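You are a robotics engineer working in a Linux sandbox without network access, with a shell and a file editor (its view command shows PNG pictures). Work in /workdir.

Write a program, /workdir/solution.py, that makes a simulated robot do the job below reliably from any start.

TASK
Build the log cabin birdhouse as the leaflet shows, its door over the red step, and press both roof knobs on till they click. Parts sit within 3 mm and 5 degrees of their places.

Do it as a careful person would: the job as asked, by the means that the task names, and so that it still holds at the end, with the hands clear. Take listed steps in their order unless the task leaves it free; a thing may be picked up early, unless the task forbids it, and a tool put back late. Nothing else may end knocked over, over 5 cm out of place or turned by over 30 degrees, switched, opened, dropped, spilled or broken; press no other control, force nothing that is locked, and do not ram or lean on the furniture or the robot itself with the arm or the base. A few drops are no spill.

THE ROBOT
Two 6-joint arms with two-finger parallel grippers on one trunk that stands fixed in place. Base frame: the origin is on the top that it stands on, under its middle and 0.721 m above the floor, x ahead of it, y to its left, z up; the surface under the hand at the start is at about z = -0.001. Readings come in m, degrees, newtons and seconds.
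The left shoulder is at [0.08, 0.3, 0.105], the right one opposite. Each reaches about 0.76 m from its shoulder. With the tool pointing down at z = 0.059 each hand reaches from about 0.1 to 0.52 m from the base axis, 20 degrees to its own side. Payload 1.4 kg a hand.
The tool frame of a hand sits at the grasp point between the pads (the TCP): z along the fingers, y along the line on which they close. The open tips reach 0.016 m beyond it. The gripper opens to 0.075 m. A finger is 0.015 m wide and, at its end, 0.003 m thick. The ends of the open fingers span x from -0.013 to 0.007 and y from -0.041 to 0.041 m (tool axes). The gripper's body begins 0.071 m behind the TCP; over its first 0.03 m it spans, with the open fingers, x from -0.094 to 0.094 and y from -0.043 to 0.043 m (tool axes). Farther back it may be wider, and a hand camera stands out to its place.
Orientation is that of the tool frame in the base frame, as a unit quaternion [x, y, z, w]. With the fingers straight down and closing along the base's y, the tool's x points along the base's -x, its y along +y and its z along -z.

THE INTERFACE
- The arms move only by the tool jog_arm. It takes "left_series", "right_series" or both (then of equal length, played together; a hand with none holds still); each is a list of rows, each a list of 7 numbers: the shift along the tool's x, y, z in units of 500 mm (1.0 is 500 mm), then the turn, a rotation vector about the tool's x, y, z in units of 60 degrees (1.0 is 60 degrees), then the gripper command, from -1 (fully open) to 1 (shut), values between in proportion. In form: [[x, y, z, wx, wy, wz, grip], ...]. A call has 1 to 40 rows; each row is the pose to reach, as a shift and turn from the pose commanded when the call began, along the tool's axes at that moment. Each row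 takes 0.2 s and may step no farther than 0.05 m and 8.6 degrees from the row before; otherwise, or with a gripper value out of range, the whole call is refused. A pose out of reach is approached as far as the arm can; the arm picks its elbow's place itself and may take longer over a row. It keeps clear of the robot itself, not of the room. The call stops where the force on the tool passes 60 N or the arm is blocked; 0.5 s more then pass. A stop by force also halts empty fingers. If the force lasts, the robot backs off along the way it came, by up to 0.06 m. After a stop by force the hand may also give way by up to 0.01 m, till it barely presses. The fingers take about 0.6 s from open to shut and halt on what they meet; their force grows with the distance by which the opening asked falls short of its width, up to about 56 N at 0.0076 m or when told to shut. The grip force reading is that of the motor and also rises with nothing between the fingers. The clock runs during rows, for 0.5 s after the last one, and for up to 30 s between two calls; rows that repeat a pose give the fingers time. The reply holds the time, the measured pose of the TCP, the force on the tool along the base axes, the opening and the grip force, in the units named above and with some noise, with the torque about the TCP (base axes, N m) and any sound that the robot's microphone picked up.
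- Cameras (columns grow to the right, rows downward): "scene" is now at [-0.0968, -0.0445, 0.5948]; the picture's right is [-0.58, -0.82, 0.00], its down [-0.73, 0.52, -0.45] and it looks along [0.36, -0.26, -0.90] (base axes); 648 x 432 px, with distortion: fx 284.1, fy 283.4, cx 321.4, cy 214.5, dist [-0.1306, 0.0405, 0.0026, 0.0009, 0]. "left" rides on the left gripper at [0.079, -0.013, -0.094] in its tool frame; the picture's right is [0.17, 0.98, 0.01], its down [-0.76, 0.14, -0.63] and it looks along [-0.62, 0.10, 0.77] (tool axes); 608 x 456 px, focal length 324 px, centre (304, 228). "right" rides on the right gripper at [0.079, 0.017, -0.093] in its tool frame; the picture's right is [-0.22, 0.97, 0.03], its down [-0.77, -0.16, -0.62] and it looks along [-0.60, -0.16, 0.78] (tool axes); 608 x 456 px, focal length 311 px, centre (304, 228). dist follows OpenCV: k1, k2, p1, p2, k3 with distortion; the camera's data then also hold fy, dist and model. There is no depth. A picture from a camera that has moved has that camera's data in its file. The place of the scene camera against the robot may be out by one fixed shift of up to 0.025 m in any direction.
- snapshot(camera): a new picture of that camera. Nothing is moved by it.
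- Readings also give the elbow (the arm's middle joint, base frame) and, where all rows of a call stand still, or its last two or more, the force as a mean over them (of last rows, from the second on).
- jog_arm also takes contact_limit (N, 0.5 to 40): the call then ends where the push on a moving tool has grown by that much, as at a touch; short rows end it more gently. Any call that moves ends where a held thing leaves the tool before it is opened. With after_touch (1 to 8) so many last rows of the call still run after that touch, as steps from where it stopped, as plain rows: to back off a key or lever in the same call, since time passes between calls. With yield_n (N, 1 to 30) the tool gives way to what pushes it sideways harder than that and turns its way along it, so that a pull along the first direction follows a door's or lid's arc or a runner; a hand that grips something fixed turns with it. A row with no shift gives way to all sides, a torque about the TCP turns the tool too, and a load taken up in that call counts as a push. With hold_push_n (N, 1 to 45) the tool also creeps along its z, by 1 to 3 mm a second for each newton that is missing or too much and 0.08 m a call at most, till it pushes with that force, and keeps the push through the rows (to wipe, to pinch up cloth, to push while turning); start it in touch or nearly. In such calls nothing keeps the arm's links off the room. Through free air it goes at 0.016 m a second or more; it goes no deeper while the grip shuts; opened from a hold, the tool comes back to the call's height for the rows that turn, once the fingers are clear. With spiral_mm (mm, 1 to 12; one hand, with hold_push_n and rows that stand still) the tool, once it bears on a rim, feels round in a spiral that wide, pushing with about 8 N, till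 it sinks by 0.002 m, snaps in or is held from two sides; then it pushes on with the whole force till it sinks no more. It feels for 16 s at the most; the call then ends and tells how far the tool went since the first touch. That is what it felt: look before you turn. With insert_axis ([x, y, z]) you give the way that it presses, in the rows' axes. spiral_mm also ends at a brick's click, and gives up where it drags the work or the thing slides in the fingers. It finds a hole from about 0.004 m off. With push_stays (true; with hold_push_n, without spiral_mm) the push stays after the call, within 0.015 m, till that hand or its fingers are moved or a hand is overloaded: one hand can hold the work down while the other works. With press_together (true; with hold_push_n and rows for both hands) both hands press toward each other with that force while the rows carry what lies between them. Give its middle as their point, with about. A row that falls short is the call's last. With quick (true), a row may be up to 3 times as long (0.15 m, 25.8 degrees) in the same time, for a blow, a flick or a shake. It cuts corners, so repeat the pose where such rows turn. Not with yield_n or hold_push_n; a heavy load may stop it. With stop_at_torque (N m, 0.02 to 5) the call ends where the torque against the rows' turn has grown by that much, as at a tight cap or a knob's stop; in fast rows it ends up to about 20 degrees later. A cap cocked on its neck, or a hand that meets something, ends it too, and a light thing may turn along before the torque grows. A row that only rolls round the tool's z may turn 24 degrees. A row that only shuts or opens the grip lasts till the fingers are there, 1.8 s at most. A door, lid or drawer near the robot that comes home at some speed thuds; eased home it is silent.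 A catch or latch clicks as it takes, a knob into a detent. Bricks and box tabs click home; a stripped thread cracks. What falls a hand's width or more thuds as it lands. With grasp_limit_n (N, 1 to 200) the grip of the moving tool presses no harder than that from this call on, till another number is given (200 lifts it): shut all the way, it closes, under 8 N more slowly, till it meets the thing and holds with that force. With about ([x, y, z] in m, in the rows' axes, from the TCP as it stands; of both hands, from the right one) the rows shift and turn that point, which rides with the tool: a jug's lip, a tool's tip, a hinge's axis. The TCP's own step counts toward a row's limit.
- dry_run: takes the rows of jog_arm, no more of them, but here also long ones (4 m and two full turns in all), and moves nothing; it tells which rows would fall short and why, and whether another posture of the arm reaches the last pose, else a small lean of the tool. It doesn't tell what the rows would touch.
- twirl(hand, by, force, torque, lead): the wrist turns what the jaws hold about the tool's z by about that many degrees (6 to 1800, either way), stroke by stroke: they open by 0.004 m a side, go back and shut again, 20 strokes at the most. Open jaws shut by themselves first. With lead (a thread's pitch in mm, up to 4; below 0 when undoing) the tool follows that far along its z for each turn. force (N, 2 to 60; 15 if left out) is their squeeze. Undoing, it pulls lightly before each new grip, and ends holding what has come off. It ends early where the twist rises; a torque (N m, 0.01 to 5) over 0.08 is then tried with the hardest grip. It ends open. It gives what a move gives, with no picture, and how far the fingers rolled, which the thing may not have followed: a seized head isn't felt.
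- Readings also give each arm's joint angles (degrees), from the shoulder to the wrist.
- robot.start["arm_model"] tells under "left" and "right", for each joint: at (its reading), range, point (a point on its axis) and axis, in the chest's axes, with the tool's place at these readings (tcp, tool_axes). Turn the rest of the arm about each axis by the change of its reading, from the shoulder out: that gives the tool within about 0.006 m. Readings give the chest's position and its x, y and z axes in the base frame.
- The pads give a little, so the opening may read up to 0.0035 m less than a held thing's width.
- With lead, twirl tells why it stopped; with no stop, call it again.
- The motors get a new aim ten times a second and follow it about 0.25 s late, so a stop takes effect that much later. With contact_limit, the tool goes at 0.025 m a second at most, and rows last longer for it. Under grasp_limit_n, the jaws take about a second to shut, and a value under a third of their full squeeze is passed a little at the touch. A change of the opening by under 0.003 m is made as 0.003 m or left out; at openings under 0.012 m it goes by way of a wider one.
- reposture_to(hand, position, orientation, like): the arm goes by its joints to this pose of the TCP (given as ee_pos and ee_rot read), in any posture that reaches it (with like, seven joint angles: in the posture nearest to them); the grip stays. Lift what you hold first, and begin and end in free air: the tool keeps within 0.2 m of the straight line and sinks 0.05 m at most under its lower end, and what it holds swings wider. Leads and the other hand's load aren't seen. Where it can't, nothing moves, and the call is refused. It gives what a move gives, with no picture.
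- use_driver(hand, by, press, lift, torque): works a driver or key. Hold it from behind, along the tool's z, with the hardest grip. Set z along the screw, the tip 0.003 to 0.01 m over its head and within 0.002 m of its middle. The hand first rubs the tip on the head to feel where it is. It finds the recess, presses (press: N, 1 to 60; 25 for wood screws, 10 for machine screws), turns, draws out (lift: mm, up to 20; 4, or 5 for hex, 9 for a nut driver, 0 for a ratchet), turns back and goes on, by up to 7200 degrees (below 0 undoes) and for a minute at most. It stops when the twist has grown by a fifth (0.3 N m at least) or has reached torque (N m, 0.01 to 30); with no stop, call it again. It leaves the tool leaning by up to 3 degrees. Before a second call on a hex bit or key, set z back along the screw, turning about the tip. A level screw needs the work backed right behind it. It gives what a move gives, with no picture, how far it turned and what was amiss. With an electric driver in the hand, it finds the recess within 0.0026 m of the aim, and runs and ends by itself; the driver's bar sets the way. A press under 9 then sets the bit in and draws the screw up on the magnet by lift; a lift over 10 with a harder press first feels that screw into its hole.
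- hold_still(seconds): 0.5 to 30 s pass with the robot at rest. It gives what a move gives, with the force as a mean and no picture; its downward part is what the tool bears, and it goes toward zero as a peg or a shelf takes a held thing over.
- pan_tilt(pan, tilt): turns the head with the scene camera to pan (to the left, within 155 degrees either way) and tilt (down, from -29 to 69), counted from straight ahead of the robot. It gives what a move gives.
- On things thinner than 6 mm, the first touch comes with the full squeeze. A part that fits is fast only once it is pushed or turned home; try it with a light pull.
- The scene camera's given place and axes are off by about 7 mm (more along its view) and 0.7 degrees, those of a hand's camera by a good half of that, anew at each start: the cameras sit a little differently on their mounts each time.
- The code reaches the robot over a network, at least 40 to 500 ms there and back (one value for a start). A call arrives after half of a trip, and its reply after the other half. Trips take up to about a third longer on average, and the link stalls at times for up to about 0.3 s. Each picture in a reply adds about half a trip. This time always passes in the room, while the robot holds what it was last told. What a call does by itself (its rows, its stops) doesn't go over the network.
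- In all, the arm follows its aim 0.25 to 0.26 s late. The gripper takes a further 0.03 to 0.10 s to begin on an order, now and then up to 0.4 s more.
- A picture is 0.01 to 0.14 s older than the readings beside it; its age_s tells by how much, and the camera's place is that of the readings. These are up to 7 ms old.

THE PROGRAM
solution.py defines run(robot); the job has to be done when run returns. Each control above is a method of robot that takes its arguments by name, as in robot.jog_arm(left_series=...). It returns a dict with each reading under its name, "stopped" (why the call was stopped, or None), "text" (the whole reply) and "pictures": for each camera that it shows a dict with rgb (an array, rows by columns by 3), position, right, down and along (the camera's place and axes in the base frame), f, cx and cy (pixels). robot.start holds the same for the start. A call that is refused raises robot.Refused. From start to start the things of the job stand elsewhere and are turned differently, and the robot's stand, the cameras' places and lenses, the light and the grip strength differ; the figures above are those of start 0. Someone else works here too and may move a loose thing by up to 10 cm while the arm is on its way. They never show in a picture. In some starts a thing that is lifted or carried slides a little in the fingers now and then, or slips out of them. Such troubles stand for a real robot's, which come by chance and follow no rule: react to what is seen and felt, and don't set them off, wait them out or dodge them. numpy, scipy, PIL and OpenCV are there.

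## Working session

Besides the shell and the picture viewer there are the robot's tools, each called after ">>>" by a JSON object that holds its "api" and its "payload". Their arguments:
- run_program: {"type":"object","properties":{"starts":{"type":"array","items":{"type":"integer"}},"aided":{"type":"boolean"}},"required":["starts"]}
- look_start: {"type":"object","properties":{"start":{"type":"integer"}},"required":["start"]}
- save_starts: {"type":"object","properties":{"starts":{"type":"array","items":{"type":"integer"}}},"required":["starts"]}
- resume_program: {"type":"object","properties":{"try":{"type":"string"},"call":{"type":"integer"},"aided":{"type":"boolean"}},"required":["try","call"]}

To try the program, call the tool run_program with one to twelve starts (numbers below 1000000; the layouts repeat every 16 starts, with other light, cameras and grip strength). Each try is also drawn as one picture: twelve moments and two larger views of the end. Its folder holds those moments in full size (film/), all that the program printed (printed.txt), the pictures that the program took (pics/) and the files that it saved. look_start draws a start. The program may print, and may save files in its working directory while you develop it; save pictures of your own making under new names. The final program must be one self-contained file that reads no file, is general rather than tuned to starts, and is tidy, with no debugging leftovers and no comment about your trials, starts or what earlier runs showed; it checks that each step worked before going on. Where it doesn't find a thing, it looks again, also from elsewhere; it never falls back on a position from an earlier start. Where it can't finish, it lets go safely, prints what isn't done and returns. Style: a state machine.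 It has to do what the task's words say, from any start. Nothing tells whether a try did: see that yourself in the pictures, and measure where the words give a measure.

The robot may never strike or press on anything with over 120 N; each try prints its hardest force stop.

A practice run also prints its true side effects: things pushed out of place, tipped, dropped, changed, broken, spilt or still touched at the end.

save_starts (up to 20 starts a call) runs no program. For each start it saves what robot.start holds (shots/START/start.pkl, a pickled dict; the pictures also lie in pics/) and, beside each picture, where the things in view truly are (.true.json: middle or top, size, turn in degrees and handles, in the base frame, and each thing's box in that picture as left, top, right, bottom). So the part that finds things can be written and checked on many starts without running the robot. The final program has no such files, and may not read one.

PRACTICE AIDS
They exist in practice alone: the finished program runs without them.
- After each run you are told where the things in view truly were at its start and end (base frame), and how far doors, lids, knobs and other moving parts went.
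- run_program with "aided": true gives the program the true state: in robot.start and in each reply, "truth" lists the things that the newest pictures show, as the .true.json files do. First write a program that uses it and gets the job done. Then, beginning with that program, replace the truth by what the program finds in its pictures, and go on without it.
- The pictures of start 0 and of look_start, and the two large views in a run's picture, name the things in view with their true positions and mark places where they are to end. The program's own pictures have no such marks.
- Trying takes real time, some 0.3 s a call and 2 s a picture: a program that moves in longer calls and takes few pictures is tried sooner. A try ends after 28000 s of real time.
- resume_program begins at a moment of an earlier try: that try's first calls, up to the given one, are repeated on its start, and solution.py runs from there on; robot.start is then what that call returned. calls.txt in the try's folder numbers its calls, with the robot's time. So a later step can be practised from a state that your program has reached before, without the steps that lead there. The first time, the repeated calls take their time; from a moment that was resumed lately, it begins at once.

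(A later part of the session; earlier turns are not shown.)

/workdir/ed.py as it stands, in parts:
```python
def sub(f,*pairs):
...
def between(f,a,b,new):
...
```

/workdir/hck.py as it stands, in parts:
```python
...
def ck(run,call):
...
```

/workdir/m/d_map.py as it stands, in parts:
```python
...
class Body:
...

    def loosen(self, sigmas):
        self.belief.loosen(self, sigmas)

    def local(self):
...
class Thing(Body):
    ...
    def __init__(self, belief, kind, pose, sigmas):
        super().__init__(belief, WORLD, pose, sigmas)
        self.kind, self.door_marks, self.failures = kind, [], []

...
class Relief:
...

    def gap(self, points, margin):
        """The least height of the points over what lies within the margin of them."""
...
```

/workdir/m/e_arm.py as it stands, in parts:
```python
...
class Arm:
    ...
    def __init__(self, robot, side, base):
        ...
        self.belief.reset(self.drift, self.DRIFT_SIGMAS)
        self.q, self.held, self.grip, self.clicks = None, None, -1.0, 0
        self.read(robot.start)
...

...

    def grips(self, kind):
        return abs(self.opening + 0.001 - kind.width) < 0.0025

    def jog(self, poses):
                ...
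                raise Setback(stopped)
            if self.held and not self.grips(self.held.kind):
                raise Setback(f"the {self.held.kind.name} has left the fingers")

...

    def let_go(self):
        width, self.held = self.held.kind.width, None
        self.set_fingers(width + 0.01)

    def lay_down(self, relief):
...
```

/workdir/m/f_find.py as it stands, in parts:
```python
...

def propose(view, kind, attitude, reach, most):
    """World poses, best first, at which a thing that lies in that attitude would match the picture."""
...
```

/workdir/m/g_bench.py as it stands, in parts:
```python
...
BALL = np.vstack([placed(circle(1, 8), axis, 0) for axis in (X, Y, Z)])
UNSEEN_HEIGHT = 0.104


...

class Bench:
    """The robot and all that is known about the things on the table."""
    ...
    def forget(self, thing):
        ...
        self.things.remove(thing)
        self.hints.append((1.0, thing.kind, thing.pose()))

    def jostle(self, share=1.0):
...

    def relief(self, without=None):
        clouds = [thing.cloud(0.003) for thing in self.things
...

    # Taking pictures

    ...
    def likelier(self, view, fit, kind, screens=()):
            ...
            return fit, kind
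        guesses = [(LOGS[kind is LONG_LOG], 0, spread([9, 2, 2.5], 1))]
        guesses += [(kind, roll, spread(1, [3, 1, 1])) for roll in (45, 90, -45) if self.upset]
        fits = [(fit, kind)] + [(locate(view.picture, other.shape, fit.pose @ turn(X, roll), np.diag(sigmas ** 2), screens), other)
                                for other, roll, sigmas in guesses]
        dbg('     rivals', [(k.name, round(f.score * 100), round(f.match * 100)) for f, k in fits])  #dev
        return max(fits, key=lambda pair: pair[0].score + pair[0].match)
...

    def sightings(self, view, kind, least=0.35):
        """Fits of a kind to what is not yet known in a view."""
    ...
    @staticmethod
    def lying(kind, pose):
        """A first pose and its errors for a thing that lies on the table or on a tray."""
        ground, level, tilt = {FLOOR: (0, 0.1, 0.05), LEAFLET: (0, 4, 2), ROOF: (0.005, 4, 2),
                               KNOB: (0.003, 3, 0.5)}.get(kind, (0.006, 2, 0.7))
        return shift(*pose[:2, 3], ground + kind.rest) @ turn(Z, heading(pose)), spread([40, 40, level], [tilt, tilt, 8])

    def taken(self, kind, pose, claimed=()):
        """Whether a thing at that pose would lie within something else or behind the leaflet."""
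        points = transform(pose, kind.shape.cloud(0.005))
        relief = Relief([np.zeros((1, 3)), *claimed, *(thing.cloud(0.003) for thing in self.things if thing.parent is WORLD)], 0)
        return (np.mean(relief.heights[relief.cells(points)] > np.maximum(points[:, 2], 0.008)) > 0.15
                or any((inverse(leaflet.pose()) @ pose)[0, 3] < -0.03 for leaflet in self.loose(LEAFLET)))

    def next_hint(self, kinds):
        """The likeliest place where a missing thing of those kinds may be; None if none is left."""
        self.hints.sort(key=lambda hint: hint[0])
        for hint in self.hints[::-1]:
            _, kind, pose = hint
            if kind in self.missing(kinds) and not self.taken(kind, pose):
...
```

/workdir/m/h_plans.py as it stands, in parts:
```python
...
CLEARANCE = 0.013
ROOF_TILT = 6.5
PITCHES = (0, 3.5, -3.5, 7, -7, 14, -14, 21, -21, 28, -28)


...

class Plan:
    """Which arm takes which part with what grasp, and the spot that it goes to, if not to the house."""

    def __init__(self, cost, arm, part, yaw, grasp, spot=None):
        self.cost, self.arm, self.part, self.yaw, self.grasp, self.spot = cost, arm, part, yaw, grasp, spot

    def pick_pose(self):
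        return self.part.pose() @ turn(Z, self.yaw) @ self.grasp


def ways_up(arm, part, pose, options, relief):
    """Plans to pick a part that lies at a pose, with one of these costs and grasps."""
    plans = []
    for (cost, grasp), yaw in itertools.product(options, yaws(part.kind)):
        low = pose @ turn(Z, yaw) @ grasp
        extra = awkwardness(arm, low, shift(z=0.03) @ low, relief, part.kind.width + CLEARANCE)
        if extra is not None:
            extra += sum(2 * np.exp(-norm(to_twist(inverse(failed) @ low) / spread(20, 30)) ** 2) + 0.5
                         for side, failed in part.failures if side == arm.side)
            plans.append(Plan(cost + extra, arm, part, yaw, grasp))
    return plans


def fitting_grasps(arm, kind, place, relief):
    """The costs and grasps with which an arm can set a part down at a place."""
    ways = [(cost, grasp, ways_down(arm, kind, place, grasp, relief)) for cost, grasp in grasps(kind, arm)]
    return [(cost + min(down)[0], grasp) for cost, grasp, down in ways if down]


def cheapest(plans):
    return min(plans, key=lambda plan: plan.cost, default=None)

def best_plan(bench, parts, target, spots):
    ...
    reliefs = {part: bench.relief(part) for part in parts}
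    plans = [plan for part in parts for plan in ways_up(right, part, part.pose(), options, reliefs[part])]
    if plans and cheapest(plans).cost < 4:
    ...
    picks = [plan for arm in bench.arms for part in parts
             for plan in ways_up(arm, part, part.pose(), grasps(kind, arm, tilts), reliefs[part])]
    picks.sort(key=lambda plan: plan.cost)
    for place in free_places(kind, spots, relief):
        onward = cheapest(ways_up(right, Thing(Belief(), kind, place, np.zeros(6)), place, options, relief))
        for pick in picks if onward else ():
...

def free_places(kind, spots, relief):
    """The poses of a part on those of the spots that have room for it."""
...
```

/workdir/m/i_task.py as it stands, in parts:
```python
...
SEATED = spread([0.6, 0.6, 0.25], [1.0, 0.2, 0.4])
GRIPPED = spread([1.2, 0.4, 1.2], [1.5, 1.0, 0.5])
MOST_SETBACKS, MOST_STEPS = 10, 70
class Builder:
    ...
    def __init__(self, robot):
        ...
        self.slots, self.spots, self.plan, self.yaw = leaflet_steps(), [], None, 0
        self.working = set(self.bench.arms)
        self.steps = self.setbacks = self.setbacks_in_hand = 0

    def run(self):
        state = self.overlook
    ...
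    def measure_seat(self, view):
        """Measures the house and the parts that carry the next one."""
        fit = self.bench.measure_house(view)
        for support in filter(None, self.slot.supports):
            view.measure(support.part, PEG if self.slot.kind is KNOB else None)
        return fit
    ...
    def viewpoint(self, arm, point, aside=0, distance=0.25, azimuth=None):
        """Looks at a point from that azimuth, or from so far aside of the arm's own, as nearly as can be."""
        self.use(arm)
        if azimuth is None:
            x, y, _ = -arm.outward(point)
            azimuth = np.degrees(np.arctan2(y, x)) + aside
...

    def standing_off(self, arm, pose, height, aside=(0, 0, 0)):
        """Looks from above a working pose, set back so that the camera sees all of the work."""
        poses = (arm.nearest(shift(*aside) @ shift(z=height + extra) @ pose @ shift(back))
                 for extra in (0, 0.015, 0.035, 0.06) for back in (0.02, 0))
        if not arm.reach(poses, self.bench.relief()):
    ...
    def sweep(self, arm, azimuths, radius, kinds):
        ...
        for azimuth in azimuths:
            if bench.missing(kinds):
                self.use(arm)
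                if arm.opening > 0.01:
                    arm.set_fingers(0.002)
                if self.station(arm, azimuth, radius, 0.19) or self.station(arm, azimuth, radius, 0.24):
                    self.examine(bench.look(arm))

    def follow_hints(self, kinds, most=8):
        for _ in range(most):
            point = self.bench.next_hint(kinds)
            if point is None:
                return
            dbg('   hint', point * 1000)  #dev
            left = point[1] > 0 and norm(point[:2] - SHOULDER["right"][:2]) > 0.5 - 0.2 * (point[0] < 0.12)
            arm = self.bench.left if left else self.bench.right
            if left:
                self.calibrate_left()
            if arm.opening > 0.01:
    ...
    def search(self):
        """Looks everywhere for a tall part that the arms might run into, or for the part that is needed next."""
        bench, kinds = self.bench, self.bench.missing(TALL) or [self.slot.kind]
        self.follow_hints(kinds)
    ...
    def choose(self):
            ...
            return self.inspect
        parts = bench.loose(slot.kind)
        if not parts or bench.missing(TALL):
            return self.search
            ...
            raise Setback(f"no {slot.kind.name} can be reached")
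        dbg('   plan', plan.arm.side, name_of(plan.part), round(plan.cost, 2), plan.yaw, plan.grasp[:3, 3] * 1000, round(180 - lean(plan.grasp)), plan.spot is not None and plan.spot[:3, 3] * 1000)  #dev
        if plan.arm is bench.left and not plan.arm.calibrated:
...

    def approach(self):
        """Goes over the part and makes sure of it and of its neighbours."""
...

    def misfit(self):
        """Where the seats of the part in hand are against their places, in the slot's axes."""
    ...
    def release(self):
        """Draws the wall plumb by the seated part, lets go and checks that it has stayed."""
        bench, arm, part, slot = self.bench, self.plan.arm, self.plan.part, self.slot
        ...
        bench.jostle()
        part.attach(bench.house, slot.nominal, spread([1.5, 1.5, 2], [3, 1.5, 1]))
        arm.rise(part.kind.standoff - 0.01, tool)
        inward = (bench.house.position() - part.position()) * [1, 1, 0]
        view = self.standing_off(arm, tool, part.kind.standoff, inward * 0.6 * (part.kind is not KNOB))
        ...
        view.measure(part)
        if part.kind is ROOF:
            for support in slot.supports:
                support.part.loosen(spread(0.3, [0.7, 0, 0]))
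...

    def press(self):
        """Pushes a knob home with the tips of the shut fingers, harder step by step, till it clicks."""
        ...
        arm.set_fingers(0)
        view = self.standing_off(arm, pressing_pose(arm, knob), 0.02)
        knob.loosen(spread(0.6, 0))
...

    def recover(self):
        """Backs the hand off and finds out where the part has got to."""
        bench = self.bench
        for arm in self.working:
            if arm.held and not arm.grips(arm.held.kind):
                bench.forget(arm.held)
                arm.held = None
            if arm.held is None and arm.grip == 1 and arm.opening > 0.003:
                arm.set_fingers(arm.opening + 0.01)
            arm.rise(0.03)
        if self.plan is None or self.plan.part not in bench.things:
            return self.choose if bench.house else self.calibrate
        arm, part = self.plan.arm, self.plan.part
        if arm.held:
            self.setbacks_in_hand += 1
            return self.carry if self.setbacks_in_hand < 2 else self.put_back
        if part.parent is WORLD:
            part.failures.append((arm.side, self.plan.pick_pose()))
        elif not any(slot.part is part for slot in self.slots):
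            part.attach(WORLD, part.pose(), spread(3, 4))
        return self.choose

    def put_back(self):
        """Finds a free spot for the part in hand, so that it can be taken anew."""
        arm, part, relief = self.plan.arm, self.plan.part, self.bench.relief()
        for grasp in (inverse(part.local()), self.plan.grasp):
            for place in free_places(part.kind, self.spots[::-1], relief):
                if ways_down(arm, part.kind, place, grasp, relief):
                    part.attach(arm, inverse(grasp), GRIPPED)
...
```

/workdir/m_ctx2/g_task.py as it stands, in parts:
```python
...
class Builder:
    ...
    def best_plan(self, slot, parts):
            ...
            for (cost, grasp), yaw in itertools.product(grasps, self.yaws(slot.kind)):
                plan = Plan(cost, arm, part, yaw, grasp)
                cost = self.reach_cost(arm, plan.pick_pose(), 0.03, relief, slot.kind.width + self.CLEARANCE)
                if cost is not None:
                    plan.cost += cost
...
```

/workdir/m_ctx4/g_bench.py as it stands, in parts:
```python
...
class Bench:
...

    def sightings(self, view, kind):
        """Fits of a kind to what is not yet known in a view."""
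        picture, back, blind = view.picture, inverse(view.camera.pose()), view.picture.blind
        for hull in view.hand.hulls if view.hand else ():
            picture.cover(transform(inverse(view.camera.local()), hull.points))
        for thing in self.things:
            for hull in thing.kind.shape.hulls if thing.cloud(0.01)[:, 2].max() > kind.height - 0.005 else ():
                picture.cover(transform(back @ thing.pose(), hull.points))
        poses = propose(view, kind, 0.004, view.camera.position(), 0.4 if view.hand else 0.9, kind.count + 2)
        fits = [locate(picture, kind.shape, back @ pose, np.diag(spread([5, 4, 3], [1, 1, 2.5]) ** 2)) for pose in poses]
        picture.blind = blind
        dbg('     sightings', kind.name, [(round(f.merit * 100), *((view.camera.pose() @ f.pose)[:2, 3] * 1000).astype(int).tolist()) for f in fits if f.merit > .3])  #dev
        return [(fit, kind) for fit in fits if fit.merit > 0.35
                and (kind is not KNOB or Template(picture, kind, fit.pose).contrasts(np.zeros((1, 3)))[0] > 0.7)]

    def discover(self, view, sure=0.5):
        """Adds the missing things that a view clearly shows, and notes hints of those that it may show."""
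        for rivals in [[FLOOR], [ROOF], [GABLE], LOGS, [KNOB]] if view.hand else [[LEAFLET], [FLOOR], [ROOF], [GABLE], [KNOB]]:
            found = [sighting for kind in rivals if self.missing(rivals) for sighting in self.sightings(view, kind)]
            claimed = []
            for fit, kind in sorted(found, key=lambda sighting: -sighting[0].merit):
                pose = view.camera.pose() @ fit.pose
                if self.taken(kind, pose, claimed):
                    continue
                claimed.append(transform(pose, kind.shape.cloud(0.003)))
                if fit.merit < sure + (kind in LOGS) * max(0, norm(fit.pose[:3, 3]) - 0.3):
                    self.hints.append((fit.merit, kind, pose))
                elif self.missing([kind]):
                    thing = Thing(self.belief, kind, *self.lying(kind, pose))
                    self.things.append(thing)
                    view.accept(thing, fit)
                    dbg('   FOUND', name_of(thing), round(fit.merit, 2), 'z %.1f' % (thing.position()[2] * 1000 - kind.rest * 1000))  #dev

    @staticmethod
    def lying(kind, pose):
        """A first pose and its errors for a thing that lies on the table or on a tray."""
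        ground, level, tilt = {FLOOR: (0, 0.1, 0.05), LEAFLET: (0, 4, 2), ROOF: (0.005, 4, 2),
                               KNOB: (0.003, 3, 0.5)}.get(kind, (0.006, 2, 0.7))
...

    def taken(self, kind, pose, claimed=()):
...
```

View /workdir/v/t.png

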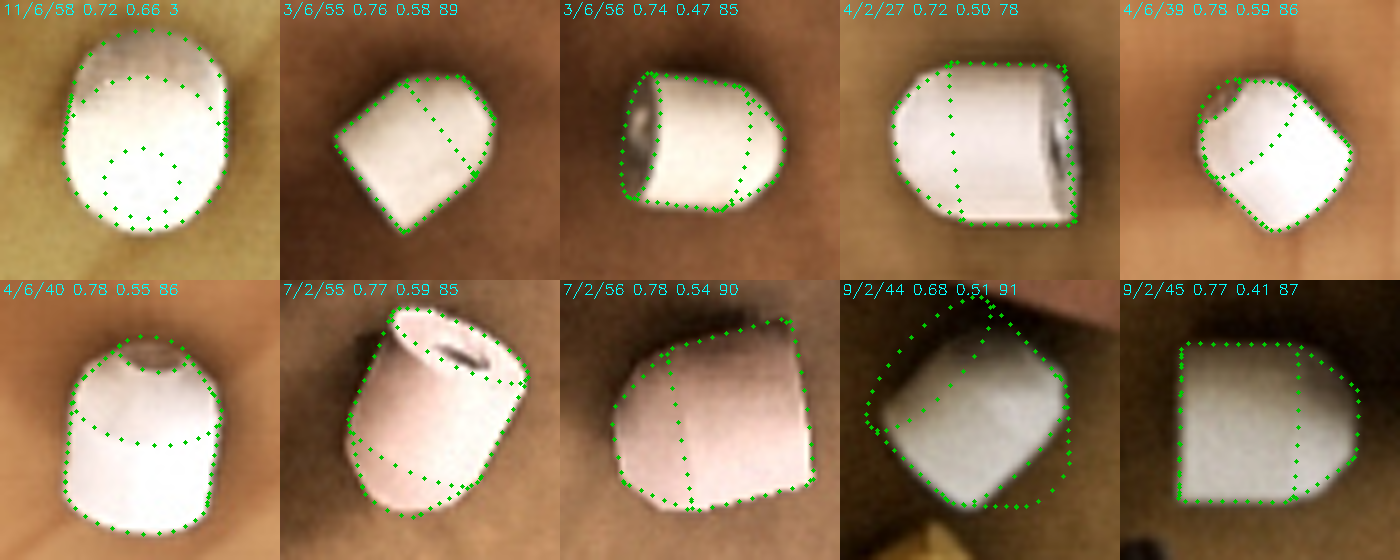

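```bash
cd /workdir && python - <<'E'
from ed import *
G='m/g_bench.py';H='m/h_plans.py';I='m/i_task.py';A='m/e_arm.py'
# bench
between(G,"    def relief(self","    # Taking pictures",'''    def relief(self, *without, ground=None):
        """The heights of all but some things; while a tall part is missing, it may be anywhere."""
        clouds = [thing.cloud(0.003) for thing in self.things if thing not in without and not isinstance(thing.parent, Arm)]
        clouds += [placed(circle(radius, 150), Z, 0.065) + shoulder
                   for shoulder in SHOULDER.values() for radius in np.arange(0.055, 0, -0.003)]
        return Relief(clouds, UNSEEN_HEIGHT * bool(self.missing(TALL)) if ground is None else ground)

    def strays(self):
        """The fallen parts that have toppled or lie on other things, from the top down."""
        strays = []
        for part in self.loose(*PARTS):
            if part.fallen:
                points = part.cloud(0.005)
                under = self.relief(part, ground=0).under(points)
                if lean(part.pose()) > 10 or np.mean((under > 0.008) & (under < points[:, 2] + 0.003)) > 0.03:
                    strays.append(part)
        return sorted(strays, key=lambda part: -part.cloud(0.005)[:, 2].min())

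''')
sub(G,"""        self.hints.append((1.0, thing.kind, thing.pose()))
""","""        self.hints.append((1.0, thing.kind, thing.pose()))
""",
"""        guesses = [(LOGS[kind is LONG_LOG], 0, spread([9, 2, 2.5], 1))]
        guesses += [(kind, roll, spread(1, [3, 1, 1])) for roll in (45, 90, -45) if self.upset]
        fits = [(fit, kind)] + [(locate(view.picture, other.shape, fit.pose @ turn(X, roll), np.diag(sigmas ** 2), screens), other)
                                for other, roll, sigmas in guesses]
""","""        guesses = [(LOGS[kind is LONG_LOG], fit.pose, spread([9, 2, 2.5], 1))]
        for roll in (45, 90, 135) if self.upset else ():
            alike = [fit.pose @ turn(X, roll), fit.pose @ turn(X, roll - 180)]
            guesses.append((kind, max(alike, key=lambda pose: view.picture.up @ pose[:3, 2]), spread(1, [3, 1, 1])))
        fits = [(fit, kind)] + [(locate(view.picture, other.shape, pose, np.diag(sigmas ** 2), screens), other)
                                for other, pose, sigmas in guesses]
""".replace("alike","twins"))
between(G,"    def sightings(","    def next_hint(",'''    def sightings(self, view, kind):
        """Fits, with their kind, of upright things to what is not yet known in a view."""
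        picture, back, blind = view.picture, inverse(view.camera.pose()), view.picture.blind
        view.cover_hand()
        for thing in self.things:
            for hull in thing.kind.shape.hulls if thing.cloud(0.01)[:, 2].max() > kind.height - 0.005 else ():
                picture.cover(transform(back @ thing.pose(), hull.points))
        poses = propose(view, kind, shift(z=0.004 + kind.rest), 0.4 if view.hand else 0.9, kind.count + 2)
        fits = [locate(picture, kind.shape, back @ pose, np.diag(spread([5, 4, 3], [1, 1, 2.5]) ** 2)) for pose in poses]
        picture.blind = blind
        dbg('     sightings', kind.name, [(round(f.merit * 100), *((view.camera.pose() @ f.pose)[:2, 3] * 1000).astype(int).tolist()) for f in fits if f.merit > .3])  #dev
        return [(fit, kind) for fit in fits if fit.merit > (0.1 if kind is LEAFLET else 0.35) and stands_out(picture, fit, kind)]

    def fallen_sightings(self, view, kind):
        """The same for parts that may lie in any way, and on top of others."""
        picture, back, blind, hand = view.picture, inverse(view.camera.pose()), view.picture.blind, view.hand_screen()
        view.cover_hand()
        for thing in self.things:
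            picture.cover_edges(view.outline(thing).pixels)
        top = max(part.cloud(0.01)[:, 2].max() for part in [self.house] + self.mounted if part.kind in (FLOOR, *LOGS))
        poses = [back @ pose for ground, roll in itertools.product(np.arange(0.008, top + 0.01, 0.028), kind.rolls)
                 for pose in propose(view, kind, shift(z=ground) @ kind.attitude(roll), 0.32, 3)]
        picture.blind = blind
        found, relief = [], self.relief(ground=0)
        for pose in poses:
            ray = np.r_[inverse(pose)[:3, 3] * 0.045, 0, 0, 0]
            covariance = np.diag(spread(3, [12, 4, 4]) ** 2) + np.outer(ray, ray)
            fit = locate(picture, kind.shape, pose, covariance, hand)
            if fit.merit > 0.3:
                found.append(self.likelier(view, locate(picture, kind.shape, fit.pose, 0.4 * covariance, hand), kind, hand))
        dbg('     fallen', kind.name, sorted([(round(f.score * 100), round(f.match * 100), round(f.merit * 100), *((view.camera.pose() @ f.pose)[:3, 3] * 1000).astype(int).tolist(), round(lean(view.camera.pose() @ f.pose))) for f, k in found])[::-1][:4])  #dev
        return [(fit, kind) for fit, kind in found if fit.merit > 0.35 and fit.score > 0.68 and stands_out(picture, fit, kind)
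                and relief.gap(transform(view.camera.pose() @ fit.pose, kind.shape.cloud(0.005)), 0) < 0.016]

    def find_leaflet(self, view):
        """Maps the leaflet's stand, so that the arms keep clear of it."""
        fit = max((fit for fit, _ in self.sightings(view, LEAFLET)), key=lambda fit: fit.score, default=None)
        if fit and fit.score > 0.65:
            self.add(view, fit, LEAFLET)

    def add(self, view, fit, kind, fallen=False):
        thing = Thing(self.belief, kind, *(landed if fallen else lying)(kind, view.camera.pose() @ fit.pose))
        thing.fallen = fallen
        self.things.append(thing)
        view.accept(thing, fit)
        dbg('   FOUND', name_of(thing), round(fit.merit, 2), 'z %.1f' % (thing.position()[2] * 1000 - kind.rest * 1000), 'lean %.0f' % lean(thing.pose()))  #dev

    def discover(self, view, sure=0.5):
        """Adds the missing things that a view clearly shows, and notes hints of those that it may show."""
        for rivals in [[FLOOR], [ROOF], [GABLE], LOGS, [KNOB]] if view.hand else [[FLOOR], [ROOF], [GABLE], [KNOB]]:
            fallen = bool(self.upset and view.hand and self.house)
            if fallen:
                found = [sighting for kind in self.missing(rivals) for sighting in self.fallen_sightings(view, kind)]
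            else:
                found = [sighting for kind in rivals if self.missing(rivals) for sighting in self.sightings(view, kind)]
            claimed = []
            found.sort(key=lambda pair: -pair[0].merit - fallen * pair[0].score - 0.06 * len(self.missing([pair[1]])))
            for fit, kind in found:
                pose = view.camera.pose() @ fit.pose
                if self.taken(kind, pose, claimed):
                    continue
                claimed.append(transform(pose, kind.shape.cloud(0.003)))
                if not (fit.is_clear() if fallen else fit.merit > sure + (kind in LOGS) * max(0, norm(fit.pose[:3, 3]) - 0.3)):
                    self.hints.append((fit.merit, kind, pose))
                    continue
                if len(self.missing(rivals)) > 1:
                    fit, kind = self.likelier(view, fit, kind)
                if self.missing([kind]):
                    self.add(view, fit, kind, fallen)

    def taken(self, kind, pose, claimed=()):
        """Whether a thing at that pose would lie within something else or behind the leaflet."""
        points = transform(pose, kind.shape.cloud(0.005))
        relief = Relief([np.zeros((1, 3)), *claimed, *(thing.cloud(0.003) for thing in self.things)], 0)
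        return (np.mean(relief.under(points) > np.maximum(points[:, 2], 0.008)) > (0.3 if self.upset else 0.15)
                or any((inverse(leaflet.pose()) @ pose)[0, 3] < -0.03 for leaflet in self.loose(LEAFLET)))

''')
sub(G,"""class Bench:""",'''def lying(kind, pose):
    """A first pose and its errors for a thing that lies on the table or on a tray."""
    ground, level, tilt = {FLOOR: (0, 0.1, 0.05), LEAFLET: (0, 4, 2), ROOF: (0.005, 4, 2),
                           KNOB: (0.003, 3, 0.5)}.get(kind, (0.006, 2, 0.7))
    return shift(z=ground + kind.rest) @ flattened(pose), spread([40, 40, level], [tilt, tilt, 8])


def landed(kind, pose):
    """The same for a part that has fallen: a small one most likely rests on one of its faces."""
    yaw, pitch, roll = Rotation.from_matrix(pose[:3, :3]).as_euler("ZYX", degrees=True)
    if kind in TALL:
        return pose, spread([40, 40, 8], 8)
    roll = np.sign(roll) * min(kind.rolls, key=lambda face: abs(face - abs(roll)))
    rotation = turn(Z, yaw) @ turn(Y, pitch * (kind in LOGS)) @ turn(X, roll)
    return shift(*pose[:3, 3]) @ rotation, spread(10, [2, 6, 6] if roll or kind in LOGS else 1)


class Bench:''')
sub('m/f_find.py',"def propose(",'''def stands_out(picture, fit, kind):
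    """A knob has few edges, so its colour has to bear a fit out."""
    return kind is not KNOB or Template(picture, kind, fit.pose).contrasts(np.zeros((1, 3)))[0] > 0.7


def propose(''')
sub('m/d_map.py',"self.kind, self.door_marks, self.failures = kind, [], []","self.kind, self.door_marks, self.failures, self.fallen = kind, [], [], False",
"    def gap(self, points, margin):","""    def under(self, points):
        return self.heights[self.cells(points)]

    def gap(self, points, margin):""")
# arm
sub(A,"self.q, self.held, self.grip, self.clicks = None, None, -1.0, 0","self.q, self.grip, self.clicks = None, -1.0, 0\n        self.held, self.held_width = None, 0",
"""    def grips(self, kind):
        return abs(self.opening + 0.001 - kind.width) < 0.0025
""","""    def grips(self, width):
        return abs(self.opening + 0.0005 - width) < 0.003
""","not self.grips(self.held.kind)","not self.grips(self.held_width)",
"""        width, self.held = self.held.kind.width, None
        self.set_fingers(width + 0.01)
""","""        self.held = None
        self.set_fingers(self.held_width + 0.01)
""")
# plans
between(H,"class Plan:","def ways_up(",'''class Plan:
    """Which arm takes which part with what grasp, and the spot that it goes to, if not to the house."""

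    def __init__(self, cost, arm, part, yaw, grasp, spot=None):
        self.cost, self.arm, self.part, self.yaw, self.grasp, self.spot = cost, arm, part, yaw, grasp, spot
        kind = part.kind
        self.width, self.opening, self.attitude, self.touchable = kind.width, kind.width + CLEARANCE, np.eye(4), [part]
        self.depth = 0.026 if kind is GABLE else kind.height - kind.rest - kind.tips + 0.003

    def pick_pose(self, back=0):
        """The tool at the part, or so far back on its way there."""
        return shift(z=back) @ self.part.pose() @ turn(Z, self.yaw) @ self.grasp

    def misgivings(self):
        """The cost of being like plans that have failed."""
        return sum(2 * np.exp(-norm(to_twist(inverse(failed) @ self.pick_pose()) / spread(20, 30)) ** 2) + 0.5
                   for side, failed in self.part.failures if side == self.arm.side)


class Rescue(Plan):
    """A plan for a part that lies askew or hemmed in: it is set down in another attitude."""

    def __init__(self, cost, arm, part, yaw, grasp, width, touchable):
        super().__init__(cost, arm, part, yaw, grasp)
        self.width, self.opening, self.touchable = width, width + (0.008 if part.kind in LOGS else CLEARANCE), touchable

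    def pick_pose(self, back=0):
        return super().pick_pose() @ shift(z=-back)


''')
sub(H,"""            extra += sum(2 * np.exp(-norm(to_twist(inverse(failed) @ low) / spread(20, 30)) ** 2) + 0.5
                         for side, failed in part.failures if side == arm.side)
            plans.append(Plan(cost + extra, arm, part, yaw, grasp))
""","""            plan.cost += extra + plan.misgivings()
            plans.append(plan)
""","""        low = pose @ turn(Z, yaw) @ grasp
        extra = awkwardness(arm, low, shift(z=0.03) @ low, relief, part.kind.width + CLEARANCE)
""","""        plan = Plan(cost, arm, part, yaw, grasp)
        extra = awkwardness(arm, plan.pick_pose(), plan.pick_pose(0.03), relief, plan.opening)
""",'''def ways_up(arm, part, pose, options, relief):
    """Plans to pick a part that lies at a pose, with one of these costs and grasps."""''','''def ways_up(arm, part, options, relief):
    """Plans to pick a part with one of these costs and grasps."""''',
"ways_up(right, part, part.pose(), options","ways_up(right, part, options","ways_up(arm, part, part.pose(), grasps","ways_up(arm, part, grasps",
"np.zeros(6)), place, options","np.zeros(6)), options")
sub(H,"def free_places(",'''def pinches(kind, arm):
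    """Costs, grasps and widths: the usual ones, and ones with the fingertips from many sides."""
    tip, options = turn(X, 180) @ shift(z=-0.0113), [(cost, grasp, kind.width) for cost, grasp in grasps(kind, arm)]
    if kind in LOGS:
        end = kind.shape.points[:, 0].max() - 0.008
        return [(abs(x) / 0.04 + abs(pitch) / 15, shift(x) @ turn(X, tilt) @ turn(Y, pitch) @ tip, kind.width)
                for x in (0, 0.022, -0.022, end, -end) for tilt in range(-108, 109, 9) for pitch in (0, 20, -20)]
    if kind is not ROOF:
        height, width = (0.077, PEG_WIDTH) if kind is GABLE else (0.008, kind.width)
        options += [(2, shift(z=height) @ turn(X, tilt) @ turn(Z, 90) @ tip, width) for tilt in range(-70, 71, 5)]
    return options


def slant(tool):
    """The cost of the tool's lean; a lean of the line on which the fingers close counts most."""
    return (lean(tool @ turn(X, 180)) / 40) ** 2 + (np.degrees(np.arcsin(tool[2, 1])) / 18) ** 2


def rescue_picks(bench, part):
    """The ways to get hold of a part, best first; the fingers may nudge small parts aside."""
    touchable = [part] + bench.loose(*LOGS, KNOB)
    ground = np.clip(part.cloud(0.003)[:, 2].min(), 0, TRAY_FLOOR) - 0.002
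    firm, whole = bench.relief(*touchable, ground=ground), bench.relief(part, ground=ground)
    picks = []
    for arm in bench.arms:
        for (cost, grasp, width), yaw in itertools.product(pinches(part.kind, arm), yaws(part.kind)):
            plan = Rescue(cost + (arm is bench.left), arm, part, yaw, grasp, width, touchable)
            low = plan.pick_pose()
            high = arm.nearest(plan.pick_pose(0.03)) if slant(low) < 8 and arm.angles_for(low) is not None else None
            extra = None if high is None else awkwardness(arm, low, high, firm, plan.opening)
            if extra is not None:
                tips = transform(low, arm.hand(plan.opening)[0])
                plan.cost += extra + slant(low) + 2 * plan.misgivings() + 60 * np.mean(whole.under(tips) > tips[:, 2])
                picks.append(plan)
    return sorted(picks, key=lambda plan: plan.cost)


def rescue_plan(bench, part, spots):
    """The easiest way to get a part onto a free spot, as nearly upright as can be."""
    kind, relief = part.kind, bench.relief(part, ground=TRAY_FLOOR - 0.002)
    places, best = free_places(kind, spots, relief), None
    rolls = {GABLE: (0, 90), KNOB: (0, 12, 22, 90), ROOF: (0,)}.get(kind, (0, 9, 54, 90))
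    attitudes = {sign * roll: shift(z=-kind.rest) @ kind.attitude(sign * roll) for roll in rolls for sign in (1, -1)}
    choices = [(pick.cost + abs(roll) / 6 + slant(attitude @ pick.grasp), pick, attitude)
               for pick in rescue_picks(bench, part) for roll, attitude in attitudes.items() if slant(attitude @ pick.grasp) < 4]
    for cost, pick, attitude in sorted(choices, key=lambda choice: choice[0])[:300]:
        ways = [(extra, index) for index, place in enumerate(places)
                for extra, _ in ways_down(pick.arm, kind, place, attitude @ pick.grasp, relief, 4)]
        if ways:
            pick.cost, pick.spot, pick.attitude = cost, places[min(ways)[1]], attitude
            return pick
    return None


def free_places('''.replace("places, best = free_places(kind, spots, relief), None","places = free_places(kind, spots, relief)"),
"ROOF_TILT = 6.5\n","ROOF_TILT = 6.5\nPEG_WIDTH = 0.0062\n")
sub(G,"UNSEEN_HEIGHT = 0.104\n","TRAY_FLOOR, UNSEEN_HEIGHT = 0.006, 0.104\n",".get(kind, (0.006, 2, 0.7))",".get(kind, (TRAY_FLOOR, 2, 0.7))")
# states
sub(I,"""        self.working = set(self.bench.arms)
""","""        self.working, self.urgent, self.faults = set(self.bench.arms), list(TALL), []
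""",
"""        self.use(arm)
        if azimuth is None:""","""        self.use(arm)
        arm.clear_view()
        if azimuth is None:""",
"""                if arm.opening > 0.01:
                    arm.set_fingers(0.002)
""","""                arm.clear_view()
""","""            if arm.opening > 0.01:
                arm.set_fingers(0.002)
""","",
'''"""Looks everywhere for a tall part that the arms might run into, or for the part that is needed next."""
        bench, kinds = self.bench, self.bench.missing(TALL) or [self.slot.kind]''','''"""Looks everywhere for a tall or fallen part that might be in the way, or for the part that is needed next."""
        bench, kinds = self.bench, self.bench.missing(self.urgent) or [self.slot.kind]''',
"""        if bench.missing(kinds):
            raise Setback(f"a {kinds[0].name} can't be found")
        return self.choose
""",'''        if bench.missing(kinds):
            bench.upset, self.setbacks = True, self.setbacks + 3
            raise Setback(f"a {kinds[0].name} can't be found")
        return self.choose

    def find_fallen(self):
        """Looks from several sides for how a part has come to lie."""
        bench, arm, part = self.bench, self.plan.arm, self.plan.part
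        point, count = part.position() * [1, 1, 0] + [0, 0, 0.02], len(bench.things)
        bench.forget(part)
        bench.upset = True
        self.urgent.append(part.kind)
        for aside in (0, 70, -70, 35, -35, 110, -110):
            if len(bench.things) < count and bench.missing([part.kind]):
                self.examine(self.viewpoint(arm, point, aside, 0.27))
        return self.choose
''')
between(I,"        parts = bench.loose(slot.kind)\n","        dbg('   plan'",'''        if not bench.loose(slot.kind) or bench.missing(self.urgent):
            return self.search
        strays = bench.strays()
        plan = self.rescue(strays)
        if plan is None:
            if slot.door and self.door_gable() is None:
                return self.find_door
            parts = [part for part in ([self.door_gable()] if slot.door else bench.loose(slot.kind)) if part not in strays]
            plan = (best_plan(bench, parts, self.target(), self.spots) if parts else None) or self.rescue(parts)
        self.plan = plan
        if plan is None:
            raise Setback(f"no {slot.kind.name} can be reached")
''')
sub(I,"round(180 - lean(plan.grasp)), plan.spot","round(180 - lean(plan.grasp)), type(plan).__name__, 'tool', round(180 - lean(plan.pick_pose())), 'att', round(lean(plan.attitude)), plan.spot")
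between(I,"    def approach(self):","    def misfit(self):",'''    def rescue(self, parts):
        """A plan to get the first of the parts that can be got at onto a free spot."""
        return next(filter(None, (rescue_plan(self.bench, part, self.spots) for part in parts)), None)

    def approach(self):
        """Goes over the part and makes sure of it and of its neighbours."""
        bench, arm, part = self.bench, self.plan.arm, self.plan.part
        self.use(arm)
        arm.set_fingers(self.plan.opening)
        view = self.standing_off(arm, self.plan.pick_pose(part.kind.standoff))
        if not bench.confirm(view, part):
            self.follow_hints([part.kind], 1)
            return self.choose
        bench.register(view, part)
        return self.grasp

    def grasp(self):
        plan, arm, part = self.plan, self.plan.arm, self.plan.part
        kind, goal, relief = part.kind, plan.pick_pose(), self.bench.relief(*plan.touchable)
        if not (arm.fits(goal, relief, arm.opening - 0.003, 0) and arm.permits(arm.line(goal))
                and arm.reach([arm.nearest(plan.pick_pose(plan.depth + 0.009))], relief, 0.012)):
            raise Setback(f"there is no room to take the {kind.name} that way")
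        arm.move(plan.pick_pose(plan.depth))
        arm.settle(plan.pick_pose(plan.depth), 0.0015)
        arm.move(goal, 0.008)
        arm.settle(goal, 0.0007 if kind is KNOB else 0.001, tries=3)
        dbg('   at pick', to_twist(inverse(goal) @ arm.pose()) * U)  #dev
        slack = to_twist(inverse(arm.pose()) @ goal) * [1, 0, 1, 0, 1, 0]
        arm.set_fingers(0)
        dbg('   width', arm.opening)  #dev
        if not arm.grips(plan.width):
            raise Setback(f"the fingers missed the {kind.name}")
        if not part.fallen:
            self.spots.append(part.pose() @ shift(z=-kind.rest))
        part.attach(arm, from_twist(slack) @ inverse(plan.grasp), GRIPPED)
        arm.held, arm.held_width, self.setbacks_in_hand = part, plan.width, 0
        arm.rise(0.03)
        return self.carry

    def place(self):
        """Where the part in hand is to go."""
        return (self.target() if self.plan.spot is None else self.plan.spot) @ turn(Z, self.yaw)

    def hold(self):
        """The tool in the frame of that place, once the part is there."""
        return self.plan.attitude @ inverse(self.plan.part.local())

    def tool_over(self, height):
        return tool_over(self.plan.arm, self.plan.part.kind, self.place(), self.hold(), height)

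    def measure_held(self, view):
        """Measures the part in hand, which may have slid between the pads."""
        part = self.plan.part
        for slide in (spread([1.5, 0, 1.5], [0, 1.5, 0]), spread([6, 0.3, 4], [3, 9, 1])):
            part.loosen(slide, inverse(part.local()) @ shift(z=0.009))
            if view.measure(part):
                return
        if self.plan.spot is None:
            raise Setback(f"the {part.kind.name} has shifted in the hand")

    def carry(self):
        bench, arm, part = self.bench, self.plan.arm, self.plan.part
        self.yaw = 0
        ways = ways_down(arm, part.kind, self.place(), self.hold(), bench.relief(), 1)
        if not ways:
            raise Setback(f"the {part.kind.name} can't be set down as it is held")
        self.yaw = min(ways)[1]
        pose = shift(z=max(0.04, part.kind.travel + 0.03)) @ self.tool_over(0)
        view = self.standing_off(arm, self.toward_middle() @ pose if self.plan.spot is None else pose)
        self.measure_held(view)
        if self.plan.spot is not None:
            bench.register(view)
            return self.set_down
        if not self.measure_seat(view) and part.kind is not ROOF:
            return self.find_house
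        return self.seat

    def toward_middle(self):
        """The shift from the slot toward the house's middle that brings all of the house into view."""
        inward = (self.bench.house.position() - self.target()[:3, 3]) * [1, 1, 0]
        return shift(*inward * (0 if self.slot.kind is KNOB else 0.6))

    def set_down(self):
        """Lays the part on a free spot."""
        arm, part = self.plan.arm, self.plan.part
        arm.move(self.tool_over(0.012))
        arm.settle(self.tool_over(0.012), 0.001, tries=3)
        arm.move(self.tool_over(-0.002), 0.004, free=False)
        part.attach(WORLD, self.place(), spread([2, 2, 1], [0.5, 0.5, 1.5]))
        part.failures = []
        arm.let_go()
        arm.rise(part.kind.standoff)
        if isinstance(self.plan, Rescue):
            return self.find_fallen
        self.bench.register(self.bench.look(arm))
        return self.choose

''')
sub(I,'''    def standing_off(self, arm, pose, height, aside=(0, 0, 0)):
        """Looks from above a working pose, set back so that the camera sees all of the work."""
        poses = (arm.nearest(shift(*aside) @ shift(z=height + extra) @ pose @ shift(back))
                 for extra in (0, 0.015, 0.035, 0.06) for back in (0.02, 0))''','''    def standing_off(self, arm, pose):
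        """Looks from near a pose over the work, set back so that the camera sees all of it."""
        poses = (arm.nearest(shift(z=extra) @ pose @ shift(back)) for extra in (0, 0.015, 0.035, 0.06) for back in (0.02, 0))''',
"self.standing_off(arm, pressing_pose(arm, knob), 0.02)","self.standing_off(arm, shift(z=0.02) @ pressing_pose(arm, knob))",
'''        """Measures the house and the parts that carry the next one."""
        fit = self.bench.measure_house(view)
        for support in filter(None, self.slot.supports):
''','''        """Measures the house and the parts that carry the next one, unless the roof shades them."""
        fit = self.bench.measure_house(view)
        for support in filter(None, self.slot.supports) if self.slot.kind is not ROOF else ():
''')
between(I,"        inward = (bench.house.position() - part.position())","        if part.kind is ROOF:\n            for support",'''        return self.check

    def check(self):
        """Looks whether the part has stayed in its seat, from other sides too if it seems not to have."""
        bench, arm, part, slot = self.bench, self.plan.arm, self.plan.part, self.slot
        above = self.toward_middle() @ shift(z=part.kind.standoff) @ self.place() @ self.plan.grasp
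        for aside in (0, 50, -50):
            part.attach(bench.house, slot.nominal, RELEASED)
            view = self.viewpoint(arm, part.position(), aside, 0.22) if aside else self.standing_off(arm, above)
            if view and self.shows_seated(view):
                break
        else:
            raise Setback(f"the {part.kind.name} isn't seated")
        part.attach(bench.house, flattened(inverse(bench.house.pose()) @ self.target()) @ shift(z=slot.nominal[2, 3]), SEATED)
        view.measure(part)
''')
sub(I,"part.attach(bench.house, slot.nominal, spread([1.5, 1.5, 2], [3, 1.5, 1]))","part.attach(bench.house, slot.nominal, RELEASED)",
"GRIPPED = ","RELEASED = spread([1.5, 1.5, 2], [3, 1.5, 1])\nGRIPPED = ",
'"""Draws the wall plumb by the seated part, lets go and checks that it has stayed."""','"""Draws the wall plumb by the seated part and lets go."""',
'''    def press(self):''','''    def shows_seated(self, view):
        part, seats = self.plan.part, self.slot.kind.seats
        self.measure_seat(view)
        if not view.measure(part):
            return False
        error = transform(inverse(self.target()) @ part.pose(), seats) - seats
        dbg('   PLACED', error.ravel() * 1000, 'vs nominal', to_twist(inverse(self.slot.nominal) @ part.local()) * U)  #dev
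        return np.abs(error).max() < 0.0033 + part.kind.snap

    def press(self):''')
between(I,"    def recover(self):","    def put_back(",'''    def recover(self):
        """Backs the hand off and finds out where the part has got to."""
        bench = self.bench
        for arm in self.working:
            if arm.held and not arm.grips(arm.held_width):
                arm.held.attach(WORLD, arm.held.pose(), RELEASED)
                arm.held, self.dropped = None, True
            if arm.held is None and arm.grip == 1 and arm.opening > 0.003:
                arm.set_fingers(arm.opening + 0.01)
            arm.rise(0.03)
        if self.plan is None or self.plan.part not in bench.things:
            return self.choose if bench.house else self.calibrate
        arm, part = self.plan.arm, self.plan.part
        if self.dropped:
            self.dropped = False
            return self.find_fallen
        if arm.held:
            self.setbacks_in_hand += 1
            return self.carry if self.setbacks_in_hand < 2 else self.put_back
        if part.parent is WORLD:
            part.failures.append((arm.side, self.plan.pick_pose()))
        elif not any(slot.part is part for slot in self.slots):
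            part.attach(WORLD, part.pose(), spread(3, 4))
            part.fallen = bench.upset = True
            self.urgent.append(part.kind)
        return self.choose

''')
sub(I,"self.steps = self.setbacks = self.setbacks_in_hand = 0\n","self.steps = self.setbacks = self.setbacks_in_hand = 0\n        self.dropped = False\n",
"if ways_down(arm, part.kind, place, grasp, relief):","if ways_down(arm, part.kind, place, self.plan.attitude @ grasp, relief):")
sub(A,"    def let_go(self):",'''    def clear_view(self):
        """Shuts empty fingers, so that they hide little."""
        if not self.held and self.opening > 0.01:
            self.set_fingers(0.002)

    def let_go(self):''')
sub('m/d_map.py',"""    def loosen(self, sigmas):
        self.belief.loosen(self, sigmas)
""",'''    def loosen(self, sigmas, pivot=np.eye(4)):
        """Allows for a move along and about the axes of a pivot in the body's frame."""
        self.belief.loosen_together({self: adjoint(pivot) * sigmas})
''')
E
python build.py && cat > t42.py <<'E'
exec(open('hck.py').read())
B=ck('016_start58',470);b=B.bench;b.upset=False
for t in b.things: t.fallen=False
rng=np.random.default_rng(1)
for kind,roll in ((GABLE,90),(KNOB,90),(SHORT_LOG,45),(LONG_LOG,90),(GABLE,55)):
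    if sys.argv[1] not in kind.name: continue
    g=b.loose(GABLE)[0] if kind is GABLE else Thing(b.belief,kind,np.eye(4),spread(1,1))
    if g not in b.things: b.things.append(g)
    for xy in ((.2,.03),(.38,-.03)) if kind is not LONG_LOG else ((.35,-.55),):
        out=[];t0=time.time()
        for yaw in range(0,360,30):
            g.attach(WORLD,shift(*xy,.006)@turn(Z,yaw)@kind.attitude(roll),spread(1,1))
            p=rescue_plan(b,g,B.spots)
            out.append('-' if p is None else '%s%d/%d/%d'%(p.arm.side[0],180-lean(p.pick_pose()),180-lean(p.attitude@p.grasp),round(lean(p.attitude))))
        print(kind.name,roll,xy,' '.join(out),'%.1fs'%((time.time()-t0)/12),flush=True)
    if kind is not GABLE: b.things.remove(g)
E
export OMP_NUM_THREADS=1 OPENBLAS_NUM_THREADS=1; (python t42.py gable > v/o1.txt 2>&1 &); python t42.py o; cat v/o1.txt
```

```text
2530 lines 125 kB
at 470 choose
knob 90 (0.2, 0.03) - - - - - - - - - - - - 0.7s
knob 90 (0.38, -0.03) r40/37/12 r40/37/12 r37/42/12 - l37/42/12 l40/37/12 l40/37/12 r30/48/12 r40/37/12 r35/42/12 r40/37/12 r40/37/12 1.4s
short log 45 (0.2, 0.03) r8/27/9 l18/17/9 l27/18/54 - r18/18/9 r8/27/9 r18/17/9 r8/27/9 l27/18/0 - r27/18/0 r18/18/9 0.7s
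short log 45 (0.38, -0.03) r27/18/0 r27/18/0 r18/17/9 r8/26/9 r8/27/9 l27/18/0 l27/18/0 r18/18/9 r27/18/0 r27/18/0 r18/18/9 r18/17/9 0.6s
long log 90 (0.35, -0.55) r18/17/54 r8/26/54 r8/27/54 r18/17/54 r18/18/54 r18/18/54 r18/18/54 r18/18/54 r18/17/54 r18/17/54 r18/17/54 r18/17/54 0.4s
at 470 choose
gable 90 (0.2, 0.03) - r40/50/0 r40/50/0 r20/70/0 l40/50/0 l40/50/0 l25/65/0 l20/70/0 r35/54/0 r20/70/0 r25/65/0 r25/65/0 0.2s
gable 90 (0.38, -0.03) r20/20/90 r40/50/0 - - - l40/50/0 l40/50/0 l40/50/0 r40/50/0 r45/45/0 r35/54/0 r20/20/90 0.2s
gable 55 (0.2, 0.03) r24/30/0 r24/30/0 r30/25/0 r10/45/0 r5/50/0 r0/54/0 r0/54/0 r5/50/0 r30/25/0 r24/30/0 r24/30/0 r24/30/0 0.2s
gable 55 (0.38, -0.03) r24/30/0 r30/25/0 r10/45/0 r5/59/0 r9/65/0 l24/30/0 l24/30/0 r14/40/0 r30/25/0 r24/30/0 r24/30/0 r24/30/0 0.2s/workdir/m/h_plans.py:174: RuntimeWarning: invalid value encountered in arcsin
  return (lean(tool @ turn(X, 180)) / 40) ** 2 + (np.degrees(np.arcsin(tool[2, 1])) / 18) ** 2
```

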